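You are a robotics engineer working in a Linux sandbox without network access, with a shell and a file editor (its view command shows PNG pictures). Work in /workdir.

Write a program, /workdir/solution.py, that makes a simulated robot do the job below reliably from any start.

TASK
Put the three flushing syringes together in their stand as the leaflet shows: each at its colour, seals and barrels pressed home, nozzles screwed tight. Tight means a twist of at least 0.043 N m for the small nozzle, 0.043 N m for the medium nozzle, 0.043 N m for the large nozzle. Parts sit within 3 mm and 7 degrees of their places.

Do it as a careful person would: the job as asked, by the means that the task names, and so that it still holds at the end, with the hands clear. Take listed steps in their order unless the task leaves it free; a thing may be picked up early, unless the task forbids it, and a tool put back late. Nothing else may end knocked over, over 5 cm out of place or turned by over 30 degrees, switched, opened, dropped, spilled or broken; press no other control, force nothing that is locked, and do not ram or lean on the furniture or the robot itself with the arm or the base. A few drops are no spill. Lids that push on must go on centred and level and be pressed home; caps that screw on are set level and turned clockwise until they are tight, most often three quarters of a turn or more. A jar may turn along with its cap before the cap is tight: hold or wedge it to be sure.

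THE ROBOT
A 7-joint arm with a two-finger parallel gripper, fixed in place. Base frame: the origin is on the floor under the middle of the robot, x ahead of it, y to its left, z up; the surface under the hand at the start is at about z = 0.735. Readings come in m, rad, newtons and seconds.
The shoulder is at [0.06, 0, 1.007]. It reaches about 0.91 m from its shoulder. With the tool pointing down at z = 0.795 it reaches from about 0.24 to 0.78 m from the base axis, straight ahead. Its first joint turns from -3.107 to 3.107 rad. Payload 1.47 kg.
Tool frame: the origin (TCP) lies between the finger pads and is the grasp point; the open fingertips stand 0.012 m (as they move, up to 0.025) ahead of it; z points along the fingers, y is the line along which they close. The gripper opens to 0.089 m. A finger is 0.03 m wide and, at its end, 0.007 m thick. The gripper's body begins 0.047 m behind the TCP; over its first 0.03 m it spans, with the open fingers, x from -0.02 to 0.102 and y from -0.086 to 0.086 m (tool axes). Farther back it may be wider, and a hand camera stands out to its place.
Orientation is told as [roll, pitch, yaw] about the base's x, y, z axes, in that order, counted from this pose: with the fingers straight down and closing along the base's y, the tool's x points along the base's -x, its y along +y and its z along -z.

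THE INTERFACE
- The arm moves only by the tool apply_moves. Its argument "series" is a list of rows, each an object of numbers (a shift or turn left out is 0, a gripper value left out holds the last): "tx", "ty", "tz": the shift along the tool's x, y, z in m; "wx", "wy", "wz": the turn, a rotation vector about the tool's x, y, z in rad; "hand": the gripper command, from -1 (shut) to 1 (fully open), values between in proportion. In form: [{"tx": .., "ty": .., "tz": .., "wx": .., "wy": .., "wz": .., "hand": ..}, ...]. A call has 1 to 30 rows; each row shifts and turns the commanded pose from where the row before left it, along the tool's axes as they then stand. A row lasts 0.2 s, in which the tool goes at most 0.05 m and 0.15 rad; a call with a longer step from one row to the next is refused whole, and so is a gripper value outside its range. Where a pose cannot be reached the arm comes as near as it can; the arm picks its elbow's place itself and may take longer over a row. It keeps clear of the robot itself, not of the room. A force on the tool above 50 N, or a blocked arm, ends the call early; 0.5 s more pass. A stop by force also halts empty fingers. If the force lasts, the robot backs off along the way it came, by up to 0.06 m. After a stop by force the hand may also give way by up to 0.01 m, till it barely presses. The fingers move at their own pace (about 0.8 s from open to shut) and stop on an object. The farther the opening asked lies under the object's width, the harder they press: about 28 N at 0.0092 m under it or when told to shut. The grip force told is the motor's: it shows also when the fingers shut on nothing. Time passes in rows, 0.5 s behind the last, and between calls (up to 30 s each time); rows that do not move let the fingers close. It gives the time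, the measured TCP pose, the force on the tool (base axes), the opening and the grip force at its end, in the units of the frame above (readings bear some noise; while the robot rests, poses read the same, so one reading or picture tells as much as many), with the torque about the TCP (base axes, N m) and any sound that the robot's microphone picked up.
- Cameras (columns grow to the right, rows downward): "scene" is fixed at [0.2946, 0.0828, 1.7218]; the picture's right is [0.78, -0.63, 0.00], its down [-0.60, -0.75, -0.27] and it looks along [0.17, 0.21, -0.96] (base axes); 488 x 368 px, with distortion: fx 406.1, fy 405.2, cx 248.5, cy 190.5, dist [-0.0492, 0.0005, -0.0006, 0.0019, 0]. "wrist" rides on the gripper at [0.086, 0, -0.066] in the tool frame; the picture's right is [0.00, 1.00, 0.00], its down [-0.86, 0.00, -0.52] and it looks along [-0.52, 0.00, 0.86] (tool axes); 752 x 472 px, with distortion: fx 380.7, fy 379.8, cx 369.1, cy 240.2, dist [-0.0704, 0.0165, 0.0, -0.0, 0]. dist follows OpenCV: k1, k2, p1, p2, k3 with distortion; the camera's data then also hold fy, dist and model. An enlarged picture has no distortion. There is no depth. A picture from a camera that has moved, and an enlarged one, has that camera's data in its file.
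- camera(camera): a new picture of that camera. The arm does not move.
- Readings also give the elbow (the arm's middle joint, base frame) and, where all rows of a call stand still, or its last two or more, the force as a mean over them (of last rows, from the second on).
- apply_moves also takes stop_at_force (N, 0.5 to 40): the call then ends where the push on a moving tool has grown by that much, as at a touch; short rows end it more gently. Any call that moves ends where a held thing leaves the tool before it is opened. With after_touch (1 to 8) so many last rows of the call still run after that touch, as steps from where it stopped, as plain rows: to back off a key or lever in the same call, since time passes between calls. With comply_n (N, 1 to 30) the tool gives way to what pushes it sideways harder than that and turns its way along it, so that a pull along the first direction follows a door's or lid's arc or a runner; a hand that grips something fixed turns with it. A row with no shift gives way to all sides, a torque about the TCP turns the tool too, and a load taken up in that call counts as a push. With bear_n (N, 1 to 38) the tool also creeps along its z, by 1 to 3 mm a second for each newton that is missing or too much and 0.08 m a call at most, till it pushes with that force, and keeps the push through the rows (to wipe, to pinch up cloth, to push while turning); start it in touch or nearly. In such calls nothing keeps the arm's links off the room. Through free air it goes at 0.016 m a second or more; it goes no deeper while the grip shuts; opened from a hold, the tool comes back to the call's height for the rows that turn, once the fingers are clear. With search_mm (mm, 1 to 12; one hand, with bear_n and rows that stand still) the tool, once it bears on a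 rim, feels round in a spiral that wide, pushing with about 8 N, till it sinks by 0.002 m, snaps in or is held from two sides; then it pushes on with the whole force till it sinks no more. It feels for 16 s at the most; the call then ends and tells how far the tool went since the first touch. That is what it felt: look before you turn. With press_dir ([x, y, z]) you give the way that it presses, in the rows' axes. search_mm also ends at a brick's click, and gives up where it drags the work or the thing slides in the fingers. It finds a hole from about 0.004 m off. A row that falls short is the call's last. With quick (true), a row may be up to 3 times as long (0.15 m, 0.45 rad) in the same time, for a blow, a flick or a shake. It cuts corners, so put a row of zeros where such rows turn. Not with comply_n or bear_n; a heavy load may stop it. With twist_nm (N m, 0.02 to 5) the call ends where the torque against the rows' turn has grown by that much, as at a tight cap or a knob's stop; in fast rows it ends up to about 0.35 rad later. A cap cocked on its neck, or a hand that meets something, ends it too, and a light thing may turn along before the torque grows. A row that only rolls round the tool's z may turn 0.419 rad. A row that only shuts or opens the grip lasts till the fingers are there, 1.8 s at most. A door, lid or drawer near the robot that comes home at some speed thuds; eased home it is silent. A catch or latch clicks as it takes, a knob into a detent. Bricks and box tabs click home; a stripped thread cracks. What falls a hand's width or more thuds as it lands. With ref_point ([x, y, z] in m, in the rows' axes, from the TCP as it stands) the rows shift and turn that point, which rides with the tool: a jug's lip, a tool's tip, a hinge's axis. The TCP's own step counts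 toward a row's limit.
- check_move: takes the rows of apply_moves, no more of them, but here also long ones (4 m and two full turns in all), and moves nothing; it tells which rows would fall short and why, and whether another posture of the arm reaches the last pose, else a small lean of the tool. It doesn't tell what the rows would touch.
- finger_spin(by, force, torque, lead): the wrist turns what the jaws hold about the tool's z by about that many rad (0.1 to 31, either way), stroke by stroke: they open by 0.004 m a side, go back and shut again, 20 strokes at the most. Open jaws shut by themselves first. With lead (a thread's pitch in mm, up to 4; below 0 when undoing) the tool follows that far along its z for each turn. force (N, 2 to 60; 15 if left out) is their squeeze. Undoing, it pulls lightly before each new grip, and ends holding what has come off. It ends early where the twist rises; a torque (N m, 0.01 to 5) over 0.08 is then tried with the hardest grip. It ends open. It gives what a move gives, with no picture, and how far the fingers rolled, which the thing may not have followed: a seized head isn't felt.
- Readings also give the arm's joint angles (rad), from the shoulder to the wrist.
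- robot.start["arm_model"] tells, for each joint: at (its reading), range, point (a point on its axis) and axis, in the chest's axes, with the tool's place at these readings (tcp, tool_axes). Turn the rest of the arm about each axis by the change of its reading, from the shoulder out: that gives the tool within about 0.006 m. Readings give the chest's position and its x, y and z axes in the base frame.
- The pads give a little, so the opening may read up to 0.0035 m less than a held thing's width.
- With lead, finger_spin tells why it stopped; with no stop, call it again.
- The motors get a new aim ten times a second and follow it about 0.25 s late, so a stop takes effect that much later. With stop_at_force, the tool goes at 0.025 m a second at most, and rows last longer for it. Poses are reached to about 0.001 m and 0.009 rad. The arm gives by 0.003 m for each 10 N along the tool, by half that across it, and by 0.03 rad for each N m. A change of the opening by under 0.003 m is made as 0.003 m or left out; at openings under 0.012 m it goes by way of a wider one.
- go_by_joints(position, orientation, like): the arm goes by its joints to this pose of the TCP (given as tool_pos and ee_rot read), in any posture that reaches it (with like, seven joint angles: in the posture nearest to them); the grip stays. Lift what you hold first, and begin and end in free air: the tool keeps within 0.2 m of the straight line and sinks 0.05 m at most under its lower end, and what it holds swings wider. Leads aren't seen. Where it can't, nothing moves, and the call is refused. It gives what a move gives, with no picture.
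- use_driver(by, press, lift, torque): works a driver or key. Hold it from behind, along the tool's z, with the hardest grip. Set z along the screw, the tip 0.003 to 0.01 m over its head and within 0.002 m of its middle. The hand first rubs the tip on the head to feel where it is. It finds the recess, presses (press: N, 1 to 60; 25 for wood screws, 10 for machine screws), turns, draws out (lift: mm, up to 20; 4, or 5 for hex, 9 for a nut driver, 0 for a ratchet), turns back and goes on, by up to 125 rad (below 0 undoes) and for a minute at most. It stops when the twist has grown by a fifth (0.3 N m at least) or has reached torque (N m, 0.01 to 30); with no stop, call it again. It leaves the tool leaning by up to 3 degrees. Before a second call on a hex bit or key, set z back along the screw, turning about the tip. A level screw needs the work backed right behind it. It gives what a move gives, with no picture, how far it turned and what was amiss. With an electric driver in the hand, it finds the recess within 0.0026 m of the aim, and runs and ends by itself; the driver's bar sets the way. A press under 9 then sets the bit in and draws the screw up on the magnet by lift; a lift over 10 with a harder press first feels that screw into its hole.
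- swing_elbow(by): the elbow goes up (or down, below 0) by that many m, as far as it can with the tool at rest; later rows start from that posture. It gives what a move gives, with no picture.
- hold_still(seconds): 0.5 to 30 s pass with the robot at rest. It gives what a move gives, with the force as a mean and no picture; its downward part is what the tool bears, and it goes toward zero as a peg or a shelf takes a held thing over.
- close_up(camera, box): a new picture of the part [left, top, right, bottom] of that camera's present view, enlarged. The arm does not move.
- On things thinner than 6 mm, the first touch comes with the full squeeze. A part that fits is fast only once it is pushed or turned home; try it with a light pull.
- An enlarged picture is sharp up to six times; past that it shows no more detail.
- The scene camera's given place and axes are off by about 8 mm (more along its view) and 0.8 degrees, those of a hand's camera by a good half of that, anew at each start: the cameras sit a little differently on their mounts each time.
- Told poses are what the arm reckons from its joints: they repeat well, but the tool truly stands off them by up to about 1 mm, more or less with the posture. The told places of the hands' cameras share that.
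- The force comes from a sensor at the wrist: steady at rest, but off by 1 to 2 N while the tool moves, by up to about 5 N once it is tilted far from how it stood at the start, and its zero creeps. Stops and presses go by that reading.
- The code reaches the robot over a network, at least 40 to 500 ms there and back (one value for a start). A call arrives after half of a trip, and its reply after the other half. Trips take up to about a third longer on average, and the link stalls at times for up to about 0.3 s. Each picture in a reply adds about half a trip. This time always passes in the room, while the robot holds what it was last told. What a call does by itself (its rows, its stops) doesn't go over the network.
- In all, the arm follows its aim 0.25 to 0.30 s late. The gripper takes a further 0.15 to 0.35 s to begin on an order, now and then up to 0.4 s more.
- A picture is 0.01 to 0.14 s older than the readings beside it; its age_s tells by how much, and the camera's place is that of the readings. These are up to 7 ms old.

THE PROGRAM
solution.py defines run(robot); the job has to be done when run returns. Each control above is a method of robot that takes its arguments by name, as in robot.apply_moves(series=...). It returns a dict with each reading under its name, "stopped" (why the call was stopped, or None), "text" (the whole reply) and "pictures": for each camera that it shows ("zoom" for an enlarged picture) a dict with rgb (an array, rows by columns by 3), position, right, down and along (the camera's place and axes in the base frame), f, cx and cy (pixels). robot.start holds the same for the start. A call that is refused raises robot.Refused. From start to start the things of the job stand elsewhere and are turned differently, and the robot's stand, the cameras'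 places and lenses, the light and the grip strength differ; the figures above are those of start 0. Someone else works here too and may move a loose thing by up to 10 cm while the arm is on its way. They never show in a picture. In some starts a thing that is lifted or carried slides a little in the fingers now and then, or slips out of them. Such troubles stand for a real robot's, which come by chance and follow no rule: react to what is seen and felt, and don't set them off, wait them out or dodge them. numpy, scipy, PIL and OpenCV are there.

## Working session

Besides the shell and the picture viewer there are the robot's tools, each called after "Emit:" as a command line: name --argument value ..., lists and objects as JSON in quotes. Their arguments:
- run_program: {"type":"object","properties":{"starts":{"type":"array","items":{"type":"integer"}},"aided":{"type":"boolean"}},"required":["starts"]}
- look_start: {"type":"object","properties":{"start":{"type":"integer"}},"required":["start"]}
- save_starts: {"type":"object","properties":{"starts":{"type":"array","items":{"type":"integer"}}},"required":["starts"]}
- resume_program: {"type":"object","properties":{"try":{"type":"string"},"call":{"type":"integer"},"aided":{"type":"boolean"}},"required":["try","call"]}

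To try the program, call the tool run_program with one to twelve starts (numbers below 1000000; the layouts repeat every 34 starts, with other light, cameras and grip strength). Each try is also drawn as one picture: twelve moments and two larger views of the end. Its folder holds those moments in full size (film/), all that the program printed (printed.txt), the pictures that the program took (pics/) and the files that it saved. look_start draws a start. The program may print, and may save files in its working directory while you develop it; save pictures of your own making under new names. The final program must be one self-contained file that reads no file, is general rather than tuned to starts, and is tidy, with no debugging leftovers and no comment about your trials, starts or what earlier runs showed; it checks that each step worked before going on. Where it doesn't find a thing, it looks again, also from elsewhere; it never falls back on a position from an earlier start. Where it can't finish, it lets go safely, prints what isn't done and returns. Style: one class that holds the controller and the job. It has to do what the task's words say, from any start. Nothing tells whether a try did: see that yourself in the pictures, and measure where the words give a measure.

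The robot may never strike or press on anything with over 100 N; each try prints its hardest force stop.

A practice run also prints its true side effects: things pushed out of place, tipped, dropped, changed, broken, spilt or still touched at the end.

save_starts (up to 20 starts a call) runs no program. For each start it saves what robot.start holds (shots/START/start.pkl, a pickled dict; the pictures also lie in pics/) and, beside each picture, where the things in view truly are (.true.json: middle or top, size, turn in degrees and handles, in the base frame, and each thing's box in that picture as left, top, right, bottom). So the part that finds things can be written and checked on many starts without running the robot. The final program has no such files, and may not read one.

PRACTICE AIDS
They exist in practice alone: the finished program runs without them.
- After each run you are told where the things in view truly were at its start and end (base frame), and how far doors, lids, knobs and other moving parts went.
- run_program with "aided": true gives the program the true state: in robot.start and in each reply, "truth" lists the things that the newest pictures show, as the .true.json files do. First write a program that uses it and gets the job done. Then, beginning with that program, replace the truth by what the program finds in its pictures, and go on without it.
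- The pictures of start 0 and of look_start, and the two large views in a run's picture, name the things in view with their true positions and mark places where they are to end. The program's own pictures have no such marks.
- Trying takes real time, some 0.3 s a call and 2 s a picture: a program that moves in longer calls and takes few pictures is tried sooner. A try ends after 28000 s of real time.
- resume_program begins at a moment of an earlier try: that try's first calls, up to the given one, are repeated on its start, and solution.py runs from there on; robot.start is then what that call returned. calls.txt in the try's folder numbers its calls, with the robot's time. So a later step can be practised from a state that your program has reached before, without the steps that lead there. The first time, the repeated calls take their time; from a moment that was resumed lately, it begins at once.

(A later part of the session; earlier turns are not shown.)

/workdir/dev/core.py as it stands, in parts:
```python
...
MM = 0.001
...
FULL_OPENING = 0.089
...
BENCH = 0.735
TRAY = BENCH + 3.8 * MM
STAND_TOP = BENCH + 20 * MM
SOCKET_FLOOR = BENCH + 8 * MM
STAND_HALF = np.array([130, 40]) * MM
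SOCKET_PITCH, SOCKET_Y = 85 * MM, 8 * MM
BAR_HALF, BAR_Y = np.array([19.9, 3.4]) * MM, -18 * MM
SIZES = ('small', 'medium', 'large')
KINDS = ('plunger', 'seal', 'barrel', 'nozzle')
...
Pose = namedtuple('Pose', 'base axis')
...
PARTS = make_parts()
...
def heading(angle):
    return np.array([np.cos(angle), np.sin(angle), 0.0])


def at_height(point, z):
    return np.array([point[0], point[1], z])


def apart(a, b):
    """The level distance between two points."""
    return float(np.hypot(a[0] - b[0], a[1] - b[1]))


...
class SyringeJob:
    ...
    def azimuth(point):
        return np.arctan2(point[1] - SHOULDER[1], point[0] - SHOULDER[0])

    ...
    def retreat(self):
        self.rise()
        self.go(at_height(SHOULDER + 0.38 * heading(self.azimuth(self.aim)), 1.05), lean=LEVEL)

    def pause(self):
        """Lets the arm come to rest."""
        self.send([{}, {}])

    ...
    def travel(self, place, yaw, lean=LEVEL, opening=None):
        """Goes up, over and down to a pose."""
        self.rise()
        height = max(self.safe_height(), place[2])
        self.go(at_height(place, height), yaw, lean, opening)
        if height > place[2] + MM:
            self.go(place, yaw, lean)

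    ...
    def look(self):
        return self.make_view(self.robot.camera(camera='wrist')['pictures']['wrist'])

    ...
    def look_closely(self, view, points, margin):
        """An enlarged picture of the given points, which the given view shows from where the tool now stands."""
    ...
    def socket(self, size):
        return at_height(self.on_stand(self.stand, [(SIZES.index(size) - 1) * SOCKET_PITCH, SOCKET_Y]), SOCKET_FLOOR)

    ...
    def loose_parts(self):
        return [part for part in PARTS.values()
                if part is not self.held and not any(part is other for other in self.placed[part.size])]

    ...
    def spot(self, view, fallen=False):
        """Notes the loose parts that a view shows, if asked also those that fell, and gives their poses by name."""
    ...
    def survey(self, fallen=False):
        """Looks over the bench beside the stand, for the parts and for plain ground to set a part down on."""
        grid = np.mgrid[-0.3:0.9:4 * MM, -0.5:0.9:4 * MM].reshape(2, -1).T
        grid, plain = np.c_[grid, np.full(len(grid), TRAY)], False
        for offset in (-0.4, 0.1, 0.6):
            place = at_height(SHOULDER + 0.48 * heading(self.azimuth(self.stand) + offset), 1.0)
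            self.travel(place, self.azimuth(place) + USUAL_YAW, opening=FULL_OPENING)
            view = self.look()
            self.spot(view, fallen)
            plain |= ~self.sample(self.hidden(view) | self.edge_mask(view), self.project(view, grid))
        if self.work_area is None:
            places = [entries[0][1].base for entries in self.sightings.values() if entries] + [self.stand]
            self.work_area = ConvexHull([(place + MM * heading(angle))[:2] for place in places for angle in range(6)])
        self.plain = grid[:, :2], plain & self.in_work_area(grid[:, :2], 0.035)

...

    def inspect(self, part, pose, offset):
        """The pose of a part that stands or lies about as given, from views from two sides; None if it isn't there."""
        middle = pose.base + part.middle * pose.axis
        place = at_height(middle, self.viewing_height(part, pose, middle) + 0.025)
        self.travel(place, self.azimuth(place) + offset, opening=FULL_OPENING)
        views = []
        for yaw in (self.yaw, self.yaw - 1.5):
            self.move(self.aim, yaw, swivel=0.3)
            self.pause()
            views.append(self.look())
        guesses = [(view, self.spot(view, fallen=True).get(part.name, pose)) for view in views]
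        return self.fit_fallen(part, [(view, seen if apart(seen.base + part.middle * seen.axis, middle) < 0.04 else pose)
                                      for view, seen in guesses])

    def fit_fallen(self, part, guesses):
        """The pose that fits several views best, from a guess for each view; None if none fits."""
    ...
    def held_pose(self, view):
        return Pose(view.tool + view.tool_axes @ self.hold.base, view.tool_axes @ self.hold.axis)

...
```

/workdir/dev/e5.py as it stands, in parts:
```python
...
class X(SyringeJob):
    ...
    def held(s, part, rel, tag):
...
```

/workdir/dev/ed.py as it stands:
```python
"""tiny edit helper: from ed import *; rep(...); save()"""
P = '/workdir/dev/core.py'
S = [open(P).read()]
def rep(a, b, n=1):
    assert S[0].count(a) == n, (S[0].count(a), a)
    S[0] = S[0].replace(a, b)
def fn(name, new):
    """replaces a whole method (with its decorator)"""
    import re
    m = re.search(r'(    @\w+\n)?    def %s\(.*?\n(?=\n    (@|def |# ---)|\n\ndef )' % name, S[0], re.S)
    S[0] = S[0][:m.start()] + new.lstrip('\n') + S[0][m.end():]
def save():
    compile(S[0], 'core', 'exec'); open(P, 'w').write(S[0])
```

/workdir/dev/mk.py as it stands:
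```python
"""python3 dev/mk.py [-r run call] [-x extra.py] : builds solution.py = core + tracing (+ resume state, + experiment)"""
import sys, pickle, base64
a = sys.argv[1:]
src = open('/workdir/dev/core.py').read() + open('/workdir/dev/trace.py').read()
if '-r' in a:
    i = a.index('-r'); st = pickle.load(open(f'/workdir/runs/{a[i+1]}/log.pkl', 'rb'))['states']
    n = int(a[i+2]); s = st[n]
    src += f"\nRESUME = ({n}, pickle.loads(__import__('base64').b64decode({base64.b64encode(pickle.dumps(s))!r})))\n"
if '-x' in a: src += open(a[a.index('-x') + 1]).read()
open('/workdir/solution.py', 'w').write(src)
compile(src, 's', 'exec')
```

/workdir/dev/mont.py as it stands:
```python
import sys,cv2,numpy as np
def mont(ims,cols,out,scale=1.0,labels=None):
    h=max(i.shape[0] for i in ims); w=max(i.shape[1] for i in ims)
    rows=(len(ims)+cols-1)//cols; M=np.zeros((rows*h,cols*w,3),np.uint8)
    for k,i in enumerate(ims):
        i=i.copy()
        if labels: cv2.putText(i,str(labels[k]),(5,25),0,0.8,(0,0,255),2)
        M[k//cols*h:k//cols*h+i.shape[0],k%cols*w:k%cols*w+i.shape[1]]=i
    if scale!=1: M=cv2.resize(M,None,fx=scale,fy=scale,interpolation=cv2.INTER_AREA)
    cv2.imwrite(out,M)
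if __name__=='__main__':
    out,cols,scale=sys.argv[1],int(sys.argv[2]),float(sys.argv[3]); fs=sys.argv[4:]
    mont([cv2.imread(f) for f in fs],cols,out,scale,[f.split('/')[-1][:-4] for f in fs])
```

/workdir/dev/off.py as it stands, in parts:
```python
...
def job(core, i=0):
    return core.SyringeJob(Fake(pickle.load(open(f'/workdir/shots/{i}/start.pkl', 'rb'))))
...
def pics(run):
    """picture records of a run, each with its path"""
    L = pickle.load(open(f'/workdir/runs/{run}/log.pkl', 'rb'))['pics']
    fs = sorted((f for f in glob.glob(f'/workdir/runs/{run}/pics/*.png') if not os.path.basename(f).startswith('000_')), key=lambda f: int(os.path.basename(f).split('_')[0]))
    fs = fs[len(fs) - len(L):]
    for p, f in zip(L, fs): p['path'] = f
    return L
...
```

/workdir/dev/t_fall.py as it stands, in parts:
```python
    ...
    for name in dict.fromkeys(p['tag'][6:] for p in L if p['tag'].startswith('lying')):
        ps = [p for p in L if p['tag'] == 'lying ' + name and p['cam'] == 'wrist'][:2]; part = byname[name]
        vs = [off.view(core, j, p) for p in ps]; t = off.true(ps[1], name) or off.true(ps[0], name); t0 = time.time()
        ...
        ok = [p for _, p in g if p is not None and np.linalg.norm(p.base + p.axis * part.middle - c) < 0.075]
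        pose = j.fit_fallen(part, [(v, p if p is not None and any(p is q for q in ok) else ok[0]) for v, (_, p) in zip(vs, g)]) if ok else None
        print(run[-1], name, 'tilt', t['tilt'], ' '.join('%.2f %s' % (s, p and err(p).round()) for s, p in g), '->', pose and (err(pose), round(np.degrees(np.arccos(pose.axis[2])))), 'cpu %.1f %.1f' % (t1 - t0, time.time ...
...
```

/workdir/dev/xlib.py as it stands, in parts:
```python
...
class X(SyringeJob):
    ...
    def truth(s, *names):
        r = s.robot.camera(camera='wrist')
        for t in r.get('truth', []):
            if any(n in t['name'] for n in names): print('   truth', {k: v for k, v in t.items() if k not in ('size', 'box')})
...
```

```bash
cd /workdir/dev && python3 - <<'EOF'
from ed import *
fn('inspect', '''
    def inspect(self, part, pose, offset):
        """The pose of a part that stands or lies about as given, as seen from two sides; None if it isn't there."""
        middle, guesses = pose.base + part.middle * pose.axis, []
        for yaw in self.azimuth(middle) + offset - np.array([0, 1.7]):
            self.travel(at_height(middle - 0.03 * heading(yaw), OVERVIEW), yaw, opening=FULL_OPENING)
            self.pause()
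            view = self.look()
            seen = self.spot(view, fallen=True).get(part.name, pose)
            if apart(seen.base + part.middle * seen.axis, middle) < 0.04:
                pose = seen
            reach = part.height if part.kind == 'barrel' else part.height / 2
            guesses.append((self.look_closely(view, [pose.base + part.middle * pose.axis], reach + 0.025), pose))
        return self.fit_fallen(part, guesses)
''')
rep("SOCKET_FLOOR = BENCH + 8 * MM\n", "SOCKET_FLOOR = BENCH + 8 * MM\nOVERVIEW = BENCH + 0.265\n")
rep("offset), 1.0)\n", "offset), OVERVIEW)\n")
save()
EOF
cat > trace.py <<'EOF'


# ---------------------------------------------------------------------- development tracing (not part of the program)
import pickle, traceback, time
np.set_printoptions(precision=2, suppress=True, linewidth=220)
LOG = open('trace.txt', 'w', buffering=1)
def log(*a): print(*a, file=LOG)
class Spy:
    def __init__(s, robot): s.r = robot; s.start = robot.start; s.Refused = robot.Refused; s.n = 0; s.truth = {}; s.fresh = set(); s.pics = []; s.clock = 0; s.tag = ''; s.states = {}; s.inject = None; s.note(robot.start)
    def note(s, r):
        s.clock = r.get('clock', s.clock)
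        if r.get('pictures'):
            s.fresh = set()
            for t in r.get('truth', []): s.truth[t['name']] = t; s.fresh.add(t['name'])
    def __getattr__(s, name):
        f = getattr(s.r, name)
        def call(**k):
            if name == 'apply_moves' and s.inject is not None and s.job.held and s.tag.startswith('seat'):
                rows = k['series']
                if s.inject < len(rows):
                    rows = [dict(q) for q in rows[:s.inject + 4]]; rows[s.inject]['hand'] = 0.2; s.inject = None
                    r = f(series=rows); h = r.get('heard'); r = f(series=[{'hand': -1}]); s.n += 2; s.note(r); log('INJECTED drop', h, r.get('heard'))
                    return dict(r, stopped='injected')
                s.inject -= len(rows)
            r = f(**k); s.n += 1; s.note(r)
            if name == 'apply_moves':
                o = {a: b for a, b in k.items() if a != 'series'}
                if o or r['stopped'] or r.get('heard') or abs(r['ft_force'][2]) > 3:
                    log('      #%d t%.0f' % (s.n, s.clock), o or '', len(k['series']), np.array(r['tool_pos']) * 1000, r['ee_rot'], 'F', r['ft_force'], 'Tz', r['ft_torque'][2], 'gap', r['finger_gap'], r.get('heard') or '', (r['stopped'] or '')[:75])
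            for cam, p in (r.get('pictures') or {}).items():
                j = s.job
                s.pics.append(dict(n=s.n, tag=s.tag, cam=cam, pic={a: b for a, b in p.items() if a != 'rgb'}, sum=int(p['rgb'].sum()), gap=j.gap, mount=j.mount.copy(), stand=None if j.stand is None else np.array(j.stand), held=j.held and j.held.name, hold=j.hold and tuple(j.hold), placed={z: [q.name for q in l] for z, l in j.placed.items()}, truth=r.get('truth'), clock=s.clock))
            return r
        return call
def tr(s, name):
    t = s.robot.truth.get(name)
    return t and (np.array(t['centre']) * 1000, t['tilt'], t['yaw'], '' if name in s.robot.fresh else 'STALE')
def mid(part, pose): return (pose.base + pose.axis * part.height / 2) * 1000
def desc(part, pose): return None if pose is None else (mid(part, pose), round(float(np.degrees(np.arccos(np.clip(pose.axis[2], -1, 1))))))
class Dev(SyringeJob):
    drops = {}
    def stage(s, tag): s.robot.tag = tag; log('== #%d t%.0f' % (s.robot.n, s.robot.clock), tag, np.array(s.reading['joint angles']))
    def save(s):
        st = {k: v for k, v in s.__dict__.items() if k not in ('robot', 'reading', 'placed', 'held', 'hold', 'sightings', 'plain', 'work_area', 'drops')}
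        st['placed'] = {z: [(q.kind, q.size) for q in l] for z, l in s.placed.items()}; st['held'] = s.held and (s.held.kind, s.held.size); st['hold'] = s.hold and tuple(s.hold)
        st['sightings'] = {n: [(e[0], tuple(e[1])) for e in l] for n, l in s.sightings.items()}
        st['work_area'] = s.work_area.points[s.work_area.vertices]; st['plain'] = np.packbits(s.plain[1])
        s.robot.states[s.robot.n] = st
    def calibrate(s):
        if RESUME: return
        s.stage('calibrate'); super().calibrate(); log('mount', s.mount * 1000, 'stand', s.stand[:2] * 1000, np.degrees(s.stand[2]), tr(s, 'syringe stand'), 'bias', s.bias * 1000)
    def fit_mount(s, v, st):
        r = super().fit_mount(v, st); log('shares', np.array(r[2])); return r
    def survey(s, fallen=False):
        if RESUME and not fallen: return
        s.stage('survey'); super().survey(fallen)
        for p in s.loose_parts():
            t = tr(s, p.name); e = s.sightings[p.name]
            if len(e) != 1 or not t or np.linalg.norm(mid(p, e[0][1]) - t[0]) > 5 or t[1] > 3: log('  ', p.name, [(round(float(a), 2), desc(p, b)) for a, b in e], t)
    def locate(s, part, fallen):
        s.save(); s.stage('locate ' + part.name + ' (fallen)' * fallen); r = super().locate(part, fallen)
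        log('  located', desc(part, r), 'dz %.1f' % (1000 * (r.base[2] - TRAY)), tr(s, part.name)); s.robot.tag = 'take ' + part.name; return r
    def inspect(s, part, pose, offset):
        tag = s.robot.tag; s.robot.tag = 'lying ' + part.name; r = super().inspect(part, pose, offset); s.robot.tag = tag; log('  inspected', desc(part, pose), '->', desc(part, r), tr(s, part.name)); return r
    def measure(s, part, pose, trusted):
        r = super().measure(part, pose, trusted)
        if r is None: log('  MISSED at', desc(part, pose), tr(s, part.name))
        return r
    def grip(s, part, pose, width, place):
        super().grip(part, pose, width, place); log('  hold', s.hold.base * 1000, s.hold.axis, 'gap', s.gap, 'rel yaw %.2f' % (s.yaw - s.azimuth(place)), 'lean %.0f' % np.degrees(np.linalg.norm(s.lean)), np.array(s.reading['joint angles']) if np.linalg.norm(s.lean) > 0.4 else '')
    def turn_up(s, part, pose):
        s.stage('turn ' + part.name); super().turn_up(part, pose)
    def plan_set_down(s, tilt):
        t0 = time.process_time(); r = super().plan_set_down(tilt); log('  set down tilt %.0f at' % np.degrees(tilt), r[0] * 1000, 'rel yaw %.2f' % (r[1] - s.azimuth(r[0])), 'cpu %.1f' % (time.process_time() - t0)); return r
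    def set_down(s, tilt):
        part = s.held; super().set_down(tilt); s.look(); log('  was set down', tr(s, part.name))
    def check_hold(s, view):
        part, before, h0 = s.held, s.held_pose(view), s.hold; super().check_hold(view); t = tr(s, part.name)
        log('  in hand', 'SLID %s tilt %.1f' % ((s.hold.base - h0.base) * 1000, np.degrees(np.arcsin(s.hold.axis[0]) - np.arcsin(h0.axis[0]))) if s.hold is not h0 else '', 'gap', s.gap, 'truth-belief', t and ((t[0] - mid(part, before)) @ view.tool_axes, t[1], t[3]))
    def find_target(s, view, part):
        r = super().find_target(view, part); log('  target', None if r is None else (r * 1000, (r - s.socket(part.size)) * 1000), tr(s, part.size + ' plunger')); return r
    def seat(s, part):
        if s.drops.get(part.name): s.robot.inject = s.drops[part.name].pop(0)
        s.stage('seat ' + part.name); r = super().seat(part); s.robot.inject = None; log('  seated', (r.base[2] - SOCKET_FLOOR - part.seat) * 1000, tr(s, part.name)); return r
    def press_home(s, part, pose):
        s.stage('press ' + part.name); super().press_home(part, pose)
    def screw_on(s, part):
        s.stage('screw ' + part.name); super().screw_on(part); s.look(); log('  screwed', [tr(s, part.size + ' ' + k) for k in KINDS])
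    def advance(s, part, fallen):
        try: return super().advance(part, fallen)
        except Setback as e:
            log('SETBACK', e, s.robot.n, s.reading['text'].replace(chr(10), ' ')[:140], s.reading.get('heard'), s.reading['stopped']); raise
    def free_hand(s):
        s.stage('free hand')
        try: super().free_hand()
        except Setback as e: log('SETBACK while freeing', e); raise
    def mount_part(s, part):
        if len(s.placed[part.size]) == KINDS.index(part.kind): super().mount_part(part)
RESUME = None
def load(s):
    n, st = RESUME; st = dict(st); s.robot.n = n
    st['placed'] = {z: [PARTS[k] for k in l] for z, l in st['placed'].items()}; st['held'] = st['held'] and PARTS[st['held']]; st['hold'] = st['hold'] and Pose(*st['hold'])
    st['sightings'] = {k: [(e[0], Pose(*e[1])) for e in l] for k, l in st['sightings'].items()}
    grid = np.mgrid[-0.3:0.9:4 * MM, -0.5:0.9:4 * MM].reshape(2, -1).T
    st['work_area'] = ConvexHull(st['work_area']); st['plain'] = grid, np.unpackbits(st['plain'])[:len(grid)] > 0
    s.__dict__.update(st)
def main(s): s.run()
def run(robot):
    spy = Spy(robot); s = Dev(spy); spy.job = s; t0 = time.process_time()
    if RESUME: load(s)
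    try: main(s)
    except Exception:
        log(traceback.format_exc()); print(traceback.format_exc()[-300:])
    log('END t', spy.clock, 'cpu', time.process_time() - t0)
    pickle.dump(dict(pics=spy.pics, states=spy.states), open('log.pkl', 'wb'))
EOF
cat > x5.py <<'EOF'

def main(s):
    s.calibrate(); s.survey()
    rng = np.random.default_rng(int(s.stand[0] * 1e5) + 1); size = SIZES[rng.integers(3)]
    s.drops = {f'{size} {k}': [int(rng.integers(4, 12))] for k in KINDS}
    for k in KINDS: s.mount_part(PARTS[k, size])
    s.retreat()
EOF
sed -i "s/if p\['tag'\] == 'lying ' + name and p\['cam'\] == 'wrist'\]\[:2\]; part = byname\[name\]/if p['tag'] == 'lying ' + name and p['cam'] == 'wrist'][:2]; part = byname[name]; zs = [off.view(core, j, p) for p in L if p['tag'] == 'lying ' + name and p['cam'] == 'zoom'][:2]/; s/for v, (_, p) in zip(vs, g)\]) if ok/for v, (_, p) in zip(zs, g)]) if ok/" t_fall.py; python3 t_fall.py 024 | sed 's/array//g' | cut -c1-150; cd ..; python3 dev/mk.py -x dev/x5.py
```

```text
1 large plunger tilt 95 0.90 [ 1. -1.  0.] 0.84 [ 1. -2.  0.] -> (([ 0.8, -1.5,  0.2]), 94) cpu 4.1 0.3
1 small barrel tilt 93 0.68 [ 2. -4. -6.] 0.69 [ 0. -5. -6.] -> (([ 1.3, -2.3,  0.5]), 93) cpu 2.7 0.7
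1 medium nozzle tilt 90 0.91 [ 1. -1.  1.] 0.93 [ 1. -1.  0.] -> (([ 1.3, -1.3, -0.7]), 89) cpu 3.5 0.3
2 small plunger tilt 94 0.90 [-0. -0. -4.] 0.76 [-1. -1. -1.] -> (([-0.8, -0.7, -1.3]), 93) cpu 4.7 0.3
2 small barrel tilt 93 0.87 [-85. -44.   4.] 0.64 [-3. -5. -6.] -> (([-1.2, -0.3, -0.1]), 93) cpu 3.3 0.7
2 medium nozzle tilt 64 0.92 [-2. -0.  3.] 0.93 [-1.  1.  3.] -> (([-1. , -0.3,  0.1]), 64) cpu 3.4 0.3
3 medium plunger tilt 0 0.96 [ 1. -0. -1.] 0.95 [ 1. -0. -1.] -> (([ 0.9, -0.2, -0.4]), 0) cpu 7.4 0.4
3 medium seal tilt 180 0.85 [-1. -0.  6.] 0.79 [-0.  1.  3.] -> (([0.4, 0.1, 1.7]), 0) cpu 8.0 0.3
3 medium nozzle tilt 90 0.93 [-1. -1.  4.] 0.92 [ 1. -1.  0.] -> (([ 0.7, -0.6, -0.1]), 88) cpu 4.3 0.3
4 small plunger tilt 80 0.86 [ 1.  2. -1.] 0.83 [ 2.  1. -5.] -> (([ 1.1,  1.9, -0.4]), 80) cpu 6.8 0.4
4 medium barrel tilt 0 0.89 [ 0.  2. -0.] 0.87 [-0.  2. -0.] -> (([-0.3,  2. ,  1.6]), 0) cpu 2.6 0.3
4 small nozzle tilt 90 0.92 [ 2.  2. -6.] 0.90 [ 0.  0. -6.] -> (([ 0.3,  1.8, -0.5]), 92) cpu 3.2 0.3
5 medium plunger tilt 96 0.91 [ 0.  2. -2.] 0.92 [-0.  0. -3.] -> (([-0.3,  1.4, -0. ]), 95) cpu 7.4 0.3
5 large seal tilt 0 0.97 [-1.  1.  4.] 0.97 [-0.  2.  4.] -> (([0.3, 1.5, 0.7]), 0) cpu 6.3 0.2
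5 small barrel tilt 0 0.88 [-0.  1. -1.] 0.86 [-0.  1. -1.] -> (([-0.3,  1.3,  0.6]), 0) cpu 2.9 0.2
7 small plunger tilt 94 0.82 [ 3.  1. -5.] 0.84 [ 2. -2. -4.] -> (([ 1.1, -0.5, -0.3]), 93) cpu 4.7 0.4
7 medium barrel tilt 93 0.69 [ 5. -4. -6.] 0.83 [ 1. -2. -3.] -> (([ 1. , -0.9, -0.5]), 93) cpu 4.7 0.7
7 large nozzle tilt 69 0.91 [-0. -1.  4.] 0.83 [ 1. -1. -1.] -> (([ 1.1, -0.5, -0.2]), 68) cpu 5.6 0.3
```

Emit:
run_program --starts '[1,2,3,5]' --aided true

```text
start 1: the program ran to its end; ended at 741 s after 455 calls; force stops 0; side effects: none; picture: runs/025_start1/film.png
truly, at the start (base frame, m): syringe stand middle [0.479, 0.263, 0.745], turned 114.0 degrees; small plunger middle [0.212, 0.446, 0.789], turned -22.0 degrees; medium plunger middle [0.184, 0.376, 0.795], turned -22.0 degrees; large plunger middle [0.24, 0.515, 0.801], turned -22.0 degrees; small seal middle [0.314, 0.486, 0.745], turned -22.0 degrees; small barrel middle [0.642, 0.007, 0.788], turned -40.0 degrees; small nozzle middle [0.63, 0.114, 0.758], turned -40.0 degrees; medium seal middle [0.286, 0.416, 0.745], turned -22.0 degrees; medium barrel middle [0.738, 0.122, 0.793], turned -40.0 degrees; medium nozzle middle [0.582, 0.057, 0.758], turned -40.0 degrees; large seal middle [0.258, 0.346, 0.745], turned -22.0 degrees; large barrel middle [0.69, 0.064, 0.8], turned -40.0 degrees; large nozzle middle [0.678, 0.172, 0.758], turned -40.0 degrees; barrel tray middle [0.661, 0.089, 0.739], turned -40.0 degrees
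truly, at the end (base frame, m): syringe stand middle [0.479, 0.263, 0.745], turned 114.0 degrees; small plunger middle [0.212, 0.446, 0.789], turned -22.0 degrees; medium plunger middle [0.184, 0.376, 0.795], turned -22.0 degrees; large plunger middle [0.436, 0.338, 0.805], turned -47.0 degrees; small seal middle [0.314, 0.486, 0.745], turned -22.0 degrees; small barrel middle [0.642, 0.007, 0.788], turned -40.0 degrees; small nozzle middle [0.63, 0.114, 0.758], turned -40.0 degrees; medium seal middle [0.286, 0.416, 0.745], turned -22.0 degrees; medium barrel middle [0.738, 0.122, 0.793], turned -40.0 degrees; medium nozzle middle [0.582, 0.057, 0.758], turned -40.0 degrees; large seal middle [0.436, 0.338, 0.868], turned -25.0 degrees; large barrel middle [0.436, 0.338, 0.827], turned -65.0 degrees; large nozzle middle [0.436, 0.338, 0.898], turned 35.0 degrees; plunger tray middle [0.249, 0.431, 0.739], turned -22.0 degrees
Trying again: the large plunger slipped out of the fingers.
Trying again: the large seal slipped out of the fingers.
Trying again: the large barrel slipped out of the fingers.
Trying again: the large nozzle slipped out of the fingers.

start 2: the program ran to its end; ended at 1578 s after 840 calls; force stops 0; side effects: none; picture: runs/025_start2/film.png
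truly, at the start (base frame, m): syringe stand middle [0.493, 0.375, 0.745], turned -170.0 degrees; small plunger middle [0.31, 0.578, 0.789], turned -47.0 degrees; medium plunger middle [0.256, 0.527, 0.795], turned -47.0 degrees; large plunger middle [0.365, 0.63, 0.801], turned -47.0 degrees; small seal middle [0.42, 0.572, 0.745], turned -47.0 degrees; small barrel middle [0.65, 0.164, 0.788], turned -50.0 degrees; small nozzle middle [0.659, 0.272, 0.758], turned -50.0 degrees; medium seal middle [0.365, 0.52, 0.745], turned -47.0 degrees; medium barrel middle [0.766, 0.259, 0.793], turned -50.0 degrees; medium nozzle middle [0.601, 0.224, 0.758], turned -50.0 degrees; large seal middle [0.31, 0.469, 0.745], turned -47.0 degrees; large barrel middle [0.708, 0.212, 0.8], turned -50.0 degrees; large nozzle middle [0.716, 0.32, 0.758], turned -50.0 degrees; plunger tray middle [0.338, 0.549, 0.739], turned -47.0 degrees
truly, at the end (base frame, m): syringe stand middle [0.493, 0.375, 0.745], turned -170.0 degrees; small plunger middle [0.31, 0.578, 0.789], turned -47.0 degrees; medium plunger middle [0.256, 0.527, 0.795], turned -47.0 degrees; large plunger middle [0.412, 0.352, 0.805], turned 163.0 degrees; small seal middle [0.42, 0.572, 0.745], turned -47.0 degrees; small barrel middle [0.65, 0.164, 0.788], turned -50.0 degrees; small nozzle middle [0.659, 0.272, 0.758], turned -50.0 degrees; medium seal middle [0.365, 0.52, 0.745], turned -47.0 degrees; medium barrel middle [0.766, 0.259, 0.793], turned -50.0 degrees; medium nozzle middle [0.601, 0.224, 0.758], turned -50.0 degrees; large seal middle [0.412, 0.352, 0.868], turned 175.0 degrees; large barrel middle [0.155, 0.122, 0.065], turned -134.0 degrees; large nozzle middle [0.717, 0.32, 0.758], turned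 -50.0 degrees; suture pack middle [0.902, -0.187, 0.755], turned -41.0 degrees
Trying again: the large plunger slipped out of the fingers.
Trying again: the large seal slipped out of the fingers.
Trying again: the large barrel slipped out of the fingers.
Trying again: the large barrel is nowhere to be seen.
Trying again: the large barrel is nowhere to be seen.
Trying again: the large barrel is nowhere to be seen.
Trying again: the arm fell short of a place.
Trying again: the large barrel is nowhere to be seen.
Trying again: the large barrel is nowhere to be seen.
Trying again: the large barrel is nowhere to be seen.
Trying again: the large barrel is nowhere to be seen.
Trying again: the large barrel is nowhere to be seen.
Trying again: the large barrel is nowhere to be seen.
Trying again: the large barrel is nowhere to be seen.
Trying again: the large barrel is nowhere to be seen.
Trying again: the large barrel is nowhere to be seen.
n); r = super().locate(part, fallen)
                                                                         ~~~~~~~~~~~~~~^^^^^^^^^^^^^^
  File "solution.py", line 998, in locate
    raise Setback(f'the {part.name} is nowhere to be seen')
<run_path>.Setback: the large barrel is nowhere to be seen

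start 3: the program ran to its end; ended at 1086 s after 758 calls; force stops 0; side effects: none; picture: runs/025_start3/film.png
truly, at the start (base frame, m): syringe stand middle [0.436, 0.372, 0.745], turned -104.0 degrees; small plunger middle [0.232, 0.544, 0.789], turned -52.0 degrees; medium plunger middle [0.173, 0.498, 0.795], turned -52.0 degrees; large plunger middle [0.291, 0.59, 0.801], turned -52.0 degrees; small seal middle [0.341, 0.527, 0.745], turned -52.0 degrees; small barrel middle [0.597, 0.095, 0.788], turned -38.0 degrees; small nozzle middle [0.581, 0.203, 0.758], turned -38.0 degrees; medium seal middle [0.282, 0.481, 0.745], turned -52.0 degrees; medium barrel middle [0.689, 0.214, 0.793], turned -38.0 degrees; medium nozzle middle [0.535, 0.143, 0.758], turned -38.0 degrees; large seal middle [0.222, 0.435, 0.745], turned -52.0 degrees; large barrel middle [0.643, 0.155, 0.8], turned -38.0 degrees; large nozzle middle [0.627, 0.262, 0.758], turned -38.0 degrees; plunger tray middle [0.257, 0.513, 0.739], turned -52.0 degrees
truly, at the end (base frame, m): syringe stand middle [0.436, 0.372, 0.745], turned -104.0 degrees; small plunger middle [0.464, 0.451, 0.793], turned 154.0 degrees; medium plunger middle [0.173, 0.498, 0.795], turned -52.0 degrees; large plunger middle [0.291, 0.591, 0.801], turned -52.0 degrees; small seal middle [0.464, 0.451, 0.844], turned -45.0 degrees; small barrel middle [0.464, 0.451, 0.815], turned -112.0 degrees; small nozzle middle [0.464, 0.451, 0.874], turned -109.0 degrees; medium seal middle [0.282, 0.481, 0.745], turned -52.0 degrees; medium barrel middle [0.689, 0.214, 0.793], turned -38.0 degrees; medium nozzle middle [0.518, 0.124, 0.758], turned -29.0 degrees; large seal middle [0.222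, 0.435, 0.745], turned -52.0 degrees; large barrel middle [0.65, 0.155, 0.8], turned -42.0 degrees; large nozzle middle [0.649, 0.241, 0.758], turned -40.0 degrees; plunger tray middle [0.257, 0.513, 0.739], turned -52.0 degrees; barrel tray middle [0.613, 0.178, 0.739], turned -38.0 degrees
Trying again: the small plunger slipped out of the fingers.
Trying again: the small seal slipped out of the fingers.
Trying again: the fingers did not close on the small seal.
Trying again: the small barrel slipped out of the fingers.
Trying again: the small nozzle slipped out of the fingers.

start 5: the program ran to its end; ended at 727 s after 372 calls; force stops 0; side effects: syr plunger is still touched; picture: runs/025_start5/film.png
truly, at the start (base frame, m): syringe stand middle [0.545, 0.378, 0.745], turned -107.0 degrees; small plunger middle [0.332, 0.544, 0.789], turned -41.0 degrees; medium plunger middle [0.282, 0.488, 0.795], turned -41.0 degrees; large plunger middle [0.381, 0.6, 0.801], turned -41.0 degrees; small seal middle [0.441, 0.547, 0.745], turned -41.0 degrees; small barrel middle [0.694, 0.081, 0.788], turned -30.0 degrees; small nozzle middle [0.664, 0.185, 0.758], turned -30.0 degrees; medium seal middle [0.392, 0.491, 0.745], turned -41.0 degrees; medium barrel middle [0.769, 0.211, 0.793], turned -30.0 degrees; medium nozzle middle [0.627, 0.119, 0.758], turned -30.0 degrees; large seal middle [0.342, 0.435, 0.745], turned -41.0 degrees; large barrel middle [0.732, 0.146, 0.8], turned -30.0 degrees; large nozzle middle [0.701, 0.25, 0.758], turned -30.0 degrees; barrel tray middle [0.699, 0.165, 0.739], turned -30.0 degrees
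truly, at the end (base frame, m): syringe stand middle [0.545, 0.378, 0.745], turned -107.0 degrees; small plunger middle [0.408, 0.581, 0.75], turned 173.0 degrees; medium plunger middle [0.282, 0.488, 0.795], turned -41.0 degrees; large plunger middle [0.382, 0.603, 0.802], turned -31.0 degrees; small seal middle [0.441, 0.547, 0.745], turned -41.0 degrees; small barrel middle [0.694, 0.081, 0.788], turned -30.0 degrees; small nozzle middle [0.664, 0.185, 0.758], turned -30.0 degrees; medium seal middle [0.391, 0.491, 0.745], turned -41.0 degrees; medium barrel middle [0.769, 0.211, 0.793], turned -30.0 degrees; medium nozzle middle [0.627, 0.119, 0.758], turned -30.0 degrees; large seal middle [0.342, 0.435, 0.745], turned -41.0 degrees; large barrel middle [0.732, 0.146, 0.8], turned -30.0 degrees; large nozzle middle [0.701, 0.25, 0.758], turned -30.0 degrees; plunger tray middle [0.362, 0.518, 0.739], turned -41.0 degrees; leaflet middle [0.736, 0.616, 0.868], turned -28.0 degrees; ram spindle middle [0.18, 0.859, 0.768], turned -45.0 degrees
Trying again: the small plunger slipped out of the fingers.
Trying again: the hand did not get to the small plunger.
Trying again: the hand did not get to the small plunger.
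Trying again: the hand did not get to the small plunger.
Trying again: the hand did not get to the small plunger.
Trying again: the hand did not get to the small plunger.
Trying again: the hand did not get to the small plunger.
Trying again: the hand did not get to the small plunger.
Trying again: the hand did not get to the small plunger.
Trying again: the hand did not get to the small plunger.
Trying again: the hand did not get to the small plunger.
Trying again: the hand did not get to the small plunger.
Trying again: the hand did not get to the small plunger.
Trying again: the hand did not get to the small plunger.
norm(s.lean)), np.array(s.reading['joint angles']) if np.linalg.norm(s.lean) > 0.4 else '')
    ~~~~~~~~~~~~^^^^^^^^^^^^^^^^^^^^^^^^^^
  File "solution.py", line 1018, in grip
    raise Setback(f'the hand did not get to the {part.name}')
<run_path>.Setback: the hand did not get to the small plunger
```

```bash
cd /workdir && cat > dev/rec.sh <<'EOF'
#!/bin/bash
# recovery-related lines of a trace: rec.sh run [from] [count]
grep -E 'INJECT|SETBACK|inspected|MISSED|set down|hold .*lean [1-9][0-9]|SLID|located.*, (1?[0-9]{2})\) dz|Error|END|screwed' /workdir/runs/$1/trace.txt | sed 's/array//g; s/clock:.*ft_force/F/; s/[()]//g; s/\.,/,/g; s/  */ /g' | tail -n +${2:-1} | head -${3:-60} | cut -c1-${4:-165}
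EOF
chmod +x dev/rec.sh; dev/rec.sh 025_start1; echo; dev/rec.sh 025_start3 1 70
```

```text
INJECTED drop thud None
SETBACK the large plunger slipped out of the fingers 41 F: [-0.1, -0.1, 0.0] mean force: [0.0, 0.13, -0.04] ft_tor None injected
 inspected [409.43, 360.9 , 817.3 ], 0 -> [409.04, 360.46, 818.07], 0 [408, 362, 817.], 0, -42.0, ''
INJECTED drop thud None
SETBACK the large seal slipped out of the fingers 108 F: [0.2, 0.3, -0.1] mean force: [0.17, 0.1, -0.14] ft_t None injected
 inspected [306.54, 342.16, 745.25], 0 -> [304.31, 342.81, 749.78], 0 [304, 344, 749.], 0, 50.0, ''
INJECTED drop thud None
SETBACK the large barrel slipped out of the fingers 195 F: [0.1, 0.1, -0.3] mean force: [0.17, 0.07, -0.15] ft_ None injected
 inspected [586.44, 225.66, 799.6 ], 0 -> [626.06, 245.07, 754.82], 93 [626, 247, 754.], 93, -69.0, ''
 located [626.06, 245.07, 754.82], 93 dz 19.1 [626, 247, 754.], 93, -69.0, ''
 set down tilt 0 at [330.94 254.4 773.23] rel yaw -5.66 cpu 0.9
 was set down [332, 282, 754.], 93, 165.0, ''
 inspected [336.17, 280.77, 754.19], 93 -> [332.21, 280.48, 754.23], 93 [332, 282, 754.], 93, 165.0, ''
 located [332.21, 280.48, 754.23], 93 dz 18.5 [332, 282, 754.], 93, 165.0, ''
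 hold [21.6 0. 59.02] [-0.62 -0. -0.79] gap 0.0325 rel yaw -2.56 lean 55 [ 2.22 -1.02 -2.04 2.93 -0.2 -0.48 -1.35]
 set down tilt 38 at [224.71 517.39 798.59] rel yaw -1.33 cpu 0.8
 was set down [242, 516, 800.], 0, -35.0, ''
 inspected [243.23, 515.46, 799.6 ], 0 -> [242.63, 515.41, 801.02], 0 [242, 516, 800.], 0, -35.0, ''
 inspected [689.41, 161.95, 743.53], 101 -> [679.08, 170.34, 759.15], 0 [678, 172, 758.], 0, -40.0, ''
INJECTED drop thud None
SETBACK the large nozzle slipped out of the fingers 360 F: [-0.1, 0.1, -0.4] mean force: [-0.1, 0.19, -0.45] f None injected
 inspected [535.97, 271.07, 748.31], 68 -> [547.7 , 264.78, 755.34], 0 [547, 266, 754.], 0, -138.0, ''
 screwed [[436, 338, 805.], 0, -47.0, '', [436, 338, 868.], 0, -25.0, '', [436, 338, 827.], 0, -65.0, '', [436, 338, 898.], 0, 35.0, '']
END t 740.5 cpu 91.228043735

INJECTED drop thud None
SETBACK the small plunger slipped out of the fingers 41 F: [0.0, 0.0, -0.3] mean force: [0.09, 0.01, -0.22] ft_ None injected
 inspected [255.78, 543.61, 747.79], 94 -> [255.48, 542.25, 749.34], 93 [255, 543, 750.], 94, -119.0, ''
 located [255.48, 542.25, 749.34], 93 dz 13.6 [255, 543, 750.], 94, -119.0, ''
 set down tilt 0 at [520.46 272.45 765.98] rel yaw -2.89 cpu 0.9
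 was set down [531, 290, 746.], 94, -49.0, ''
 inspected [533.93, 287.47, 745.33], 94 -> [532.25, 290.02, 746.02], 93 [531, 290, 746.], 94, -49.0, ''
 located [532.25, 290.02, 746.02], 93 dz 10.1 [531, 290, 746.], 94, -49.0, ''
 hold [35.45 0. 78.39] [-0.62 -0. -0.78] gap 0.0121 rel yaw -2.88 lean 55 [ 0.76 0.36 -0.28 2.38 2.6 0.62 -2.78]
 set down tilt 38 at [511.07 267.66 822.25] rel yaw -0.52 cpu 0.6
 was set down [533, 269, 785.], 0, 146.0, ''
 inspected [534.95, 268.85, 788.95], 0 -> [533.46, 268.89, 784.97], 0 [533, 269, 785.], 0, 146.0, ''
 MISSED at [341.36, 527.08, 745.25], 0 [341, 527, 745.], 0, -52.0, ''
 inspected [341.25, 527.42, 745.25], 0 -> [340.78, 526.9 , 745.35], 0 [341, 527, 745.], 0, -52.0, ''
INJECTED drop thud None
SETBACK the small seal slipped out of the fingers 180 F: [0.0, -0.1, 0.2] mean force: [0.06, -0.2, 0.12] ft_torq None injected
 inspected [344.39, 492.42, 745.25], 0 -> [343.08, 491.58, 746.27], 138 [342, 491, 745.], 180, -76.0, ''
 located [343.08, 491.58, 746.27], 138 dz 12.3 [342, 491, 745.], 180, -76.0, ''
 set down tilt 0 at [520.51 288.22 770.14] rel yaw -3.30 cpu 0.9
 was set down [517, 289, 742.], 180, 93.0, ''
 inspected [517.84, 288.57, 742.58], 138 -> [517.41, 288.76, 743.73], 0 [517, 289, 742.], 180, 93.0, ''
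 located [517.55, 288.62, 743.16], 180 dz 10.8 [517, 289, 742.], 180, 93.0, ''
 hold [-6.74 -0. 19.39] [-0.82 -0. 0.58] gap 0.0172 rel yaw -3.30 lean 55 [ 0.37 0.36 0.23 2.35 -2.77 0.56 2.86]
 set down tilt 27 at [337.16 426.33 763.93] rel yaw -0.52 cpu 0.8
 was set down [354, 438, 744.], 90, -59.0, ''
 inspected [358.69, 438.31, 748.63], 99 -> [354.49, 437.89, 744.82], 91 [354, 438, 744.], 90, -59.0, ''
 located [354.49, 437.89, 744.82], 91 dz 6.1 [354, 438, 744.], 90, -59.0, ''
 set down tilt 0 at [519.35 287.72 767.23] rel yaw -3.30 cpu 0.9
 was set down [517, 289, 744.], 90, 113.0, ''
 inspected [519.03, 288.83, 745.01], 90 -> [518.16, 288.83, 744.89], 90 [517, 289, 744.], 90, 113.0, ''
 located [518.16, 288.83, 744.89], 90 dz 6.1 [517, 289, 744.], 90, 113.0, ''
 hold [-5.81 -0. 26.25] [-0.57 0. -0.82] gap 0.0172 rel yaw -3.30 lean 55 [ 0.33 0.37 0.26 2.35 -2.77 0.57 2.85]
 set down tilt 27 at [363.95 455.91 760.9 ] rel yaw -0.52 cpu 0.7
 was set down [379, 465, 741.], 0, -47.0, ''
 inspected [381.58, 465.42, 745.25], 0 -> [379.49, 464.41, 741.64], 0 [379, 465, 741.], 0, -47.0, ''
SETBACK the fingers did not close on the small seal 334 F: [-0.7, -1.3, 4.1] mean force: [-0.26, -0.97, 2.56] None None
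 inspected [375.64, 464.6 , 745.25], 0 -> [379.32, 464.62, 742.07], 0 [379, 465, 741.], 0, -49.0, ''
 inspected [535.75, 183.78, 756.29], 87 -> None [597, 95, 788.], 0, -38.0, ''
 inspected [598.23, 94.21, 787.45], 0 -> [598.27, 95.14, 789.29], 0 [597, 95, 788.], 0, -38.0, ''
INJECTED drop thud None
SETBACK the small barrel slipped out of the fingers 433 F: [-0.1, -0.6, -0.1] mean force: [-0.12, -0.4, -0.2] ft None injected
 inspected [534.15, 141.97, 787.45], 0 -> [557.69, 120.88, 753.72], 93 [556, 121, 753.], 93, -130.0, ''
 located [557.69, 120.88, 753.72], 93 dz 17.3 [556, 121, 753.], 93, -130.0, ''
 set down tilt 0 at [508.85 257.26 768.72] rel yaw -2.89 cpu 1.0
 was set down [526, 265, 749.], 93, 134.0, ''
 inspected [521.39, 271.24, 750.18], 93 -> [526.51, 265.14, 748.95], 93 [526, 265, 749.], 93, 134.0, ''
 located [526.51, 265.14, 748.95], 93 dz 12.6 [526, 265, 749.], 93, 134.0, ''
 hold [35.76 -0. 75.59] [-0.62 0. -0.79] gap 0.023 rel yaw -2.92 lean 55 [ 0.84 0.33 -0.37 2.45 2.69 0.63 -2.81]
 set down tilt 38 at [505.6 271.44 820.37] rel yaw -0.52 cpu 0.7
 was set down [524, 272, 784.], 0, -119.0, ''
 inspected [527.39, 272.49, 787.45], 0 -> [525.42, 272.12, 785.11], 0 [524, 272, 784.], 0, -119.0, ''
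 inspected [624.89, 219.62, 741.24], 95 -> [623.37, 222.8 , 747.53], 91 [622, 223, 747.], 90, -100.0, ''
 located [623.37, 222.8 , 747.53], 91 dz 9.2 [622, 223, 747.], 90, -100.0, ''
 set down tilt 0 at [535.6 276.53 767.42] rel yaw -3.30 cpu 1.0
 was set down [521, 272, 743.], 90, 112.0, ''
 inspected [522.75, 271.8 , 743.39], 92 -> [521.7 , 271.66, 744.1 ], 87 [521, 272, 743.], 90, 112.0, ''
 located [521.7 , 271.66, 744.1 ], 87 dz 4.3 [521, 272, 743.], 90, 112.0, ''
 hold [-7.19 -0. 27.19] [-0.53 -0. -0.85] gap 0.0156 rel yaw -3.30 lean 55 [ 0.28 0.39 0.28 2.33 -2.77 0.56 2.83]
 set down tilt 27 at [322.12 422.33 760.45] rel yaw -0.52 cpu 0.7
 was set down [340, 436, 754.], 0, -144.0, ''
 inspected [338.98, 431.49, 757.8 ], 0 -> [340.63, 435.35, 753.99], 0 [340, 436, 754.], 0, -144.0, ''
INJECTED drop thud None
SETBACK the small nozzle slipped out of the fingers 640 F: [0.1, -0.6, -0.2] mean force: [0.16, -0.5, -0.2] ft_to None injected
 inspected [402.02, 440.89, 745.37], 93 -> [392.58, 439.11, 754.02], 0 [392, 439, 754.], 0, -134.0, ''
 screwed [[464, 451, 793.], 0, 154.0, '', [464, 451, 844.], 0, -45.0, '', [464, 451, 815.], 0, -112.0, '', [464, 451, 874.], 0, -109.0, '']
END t 1085.6 cpu 186.80079255799998
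```

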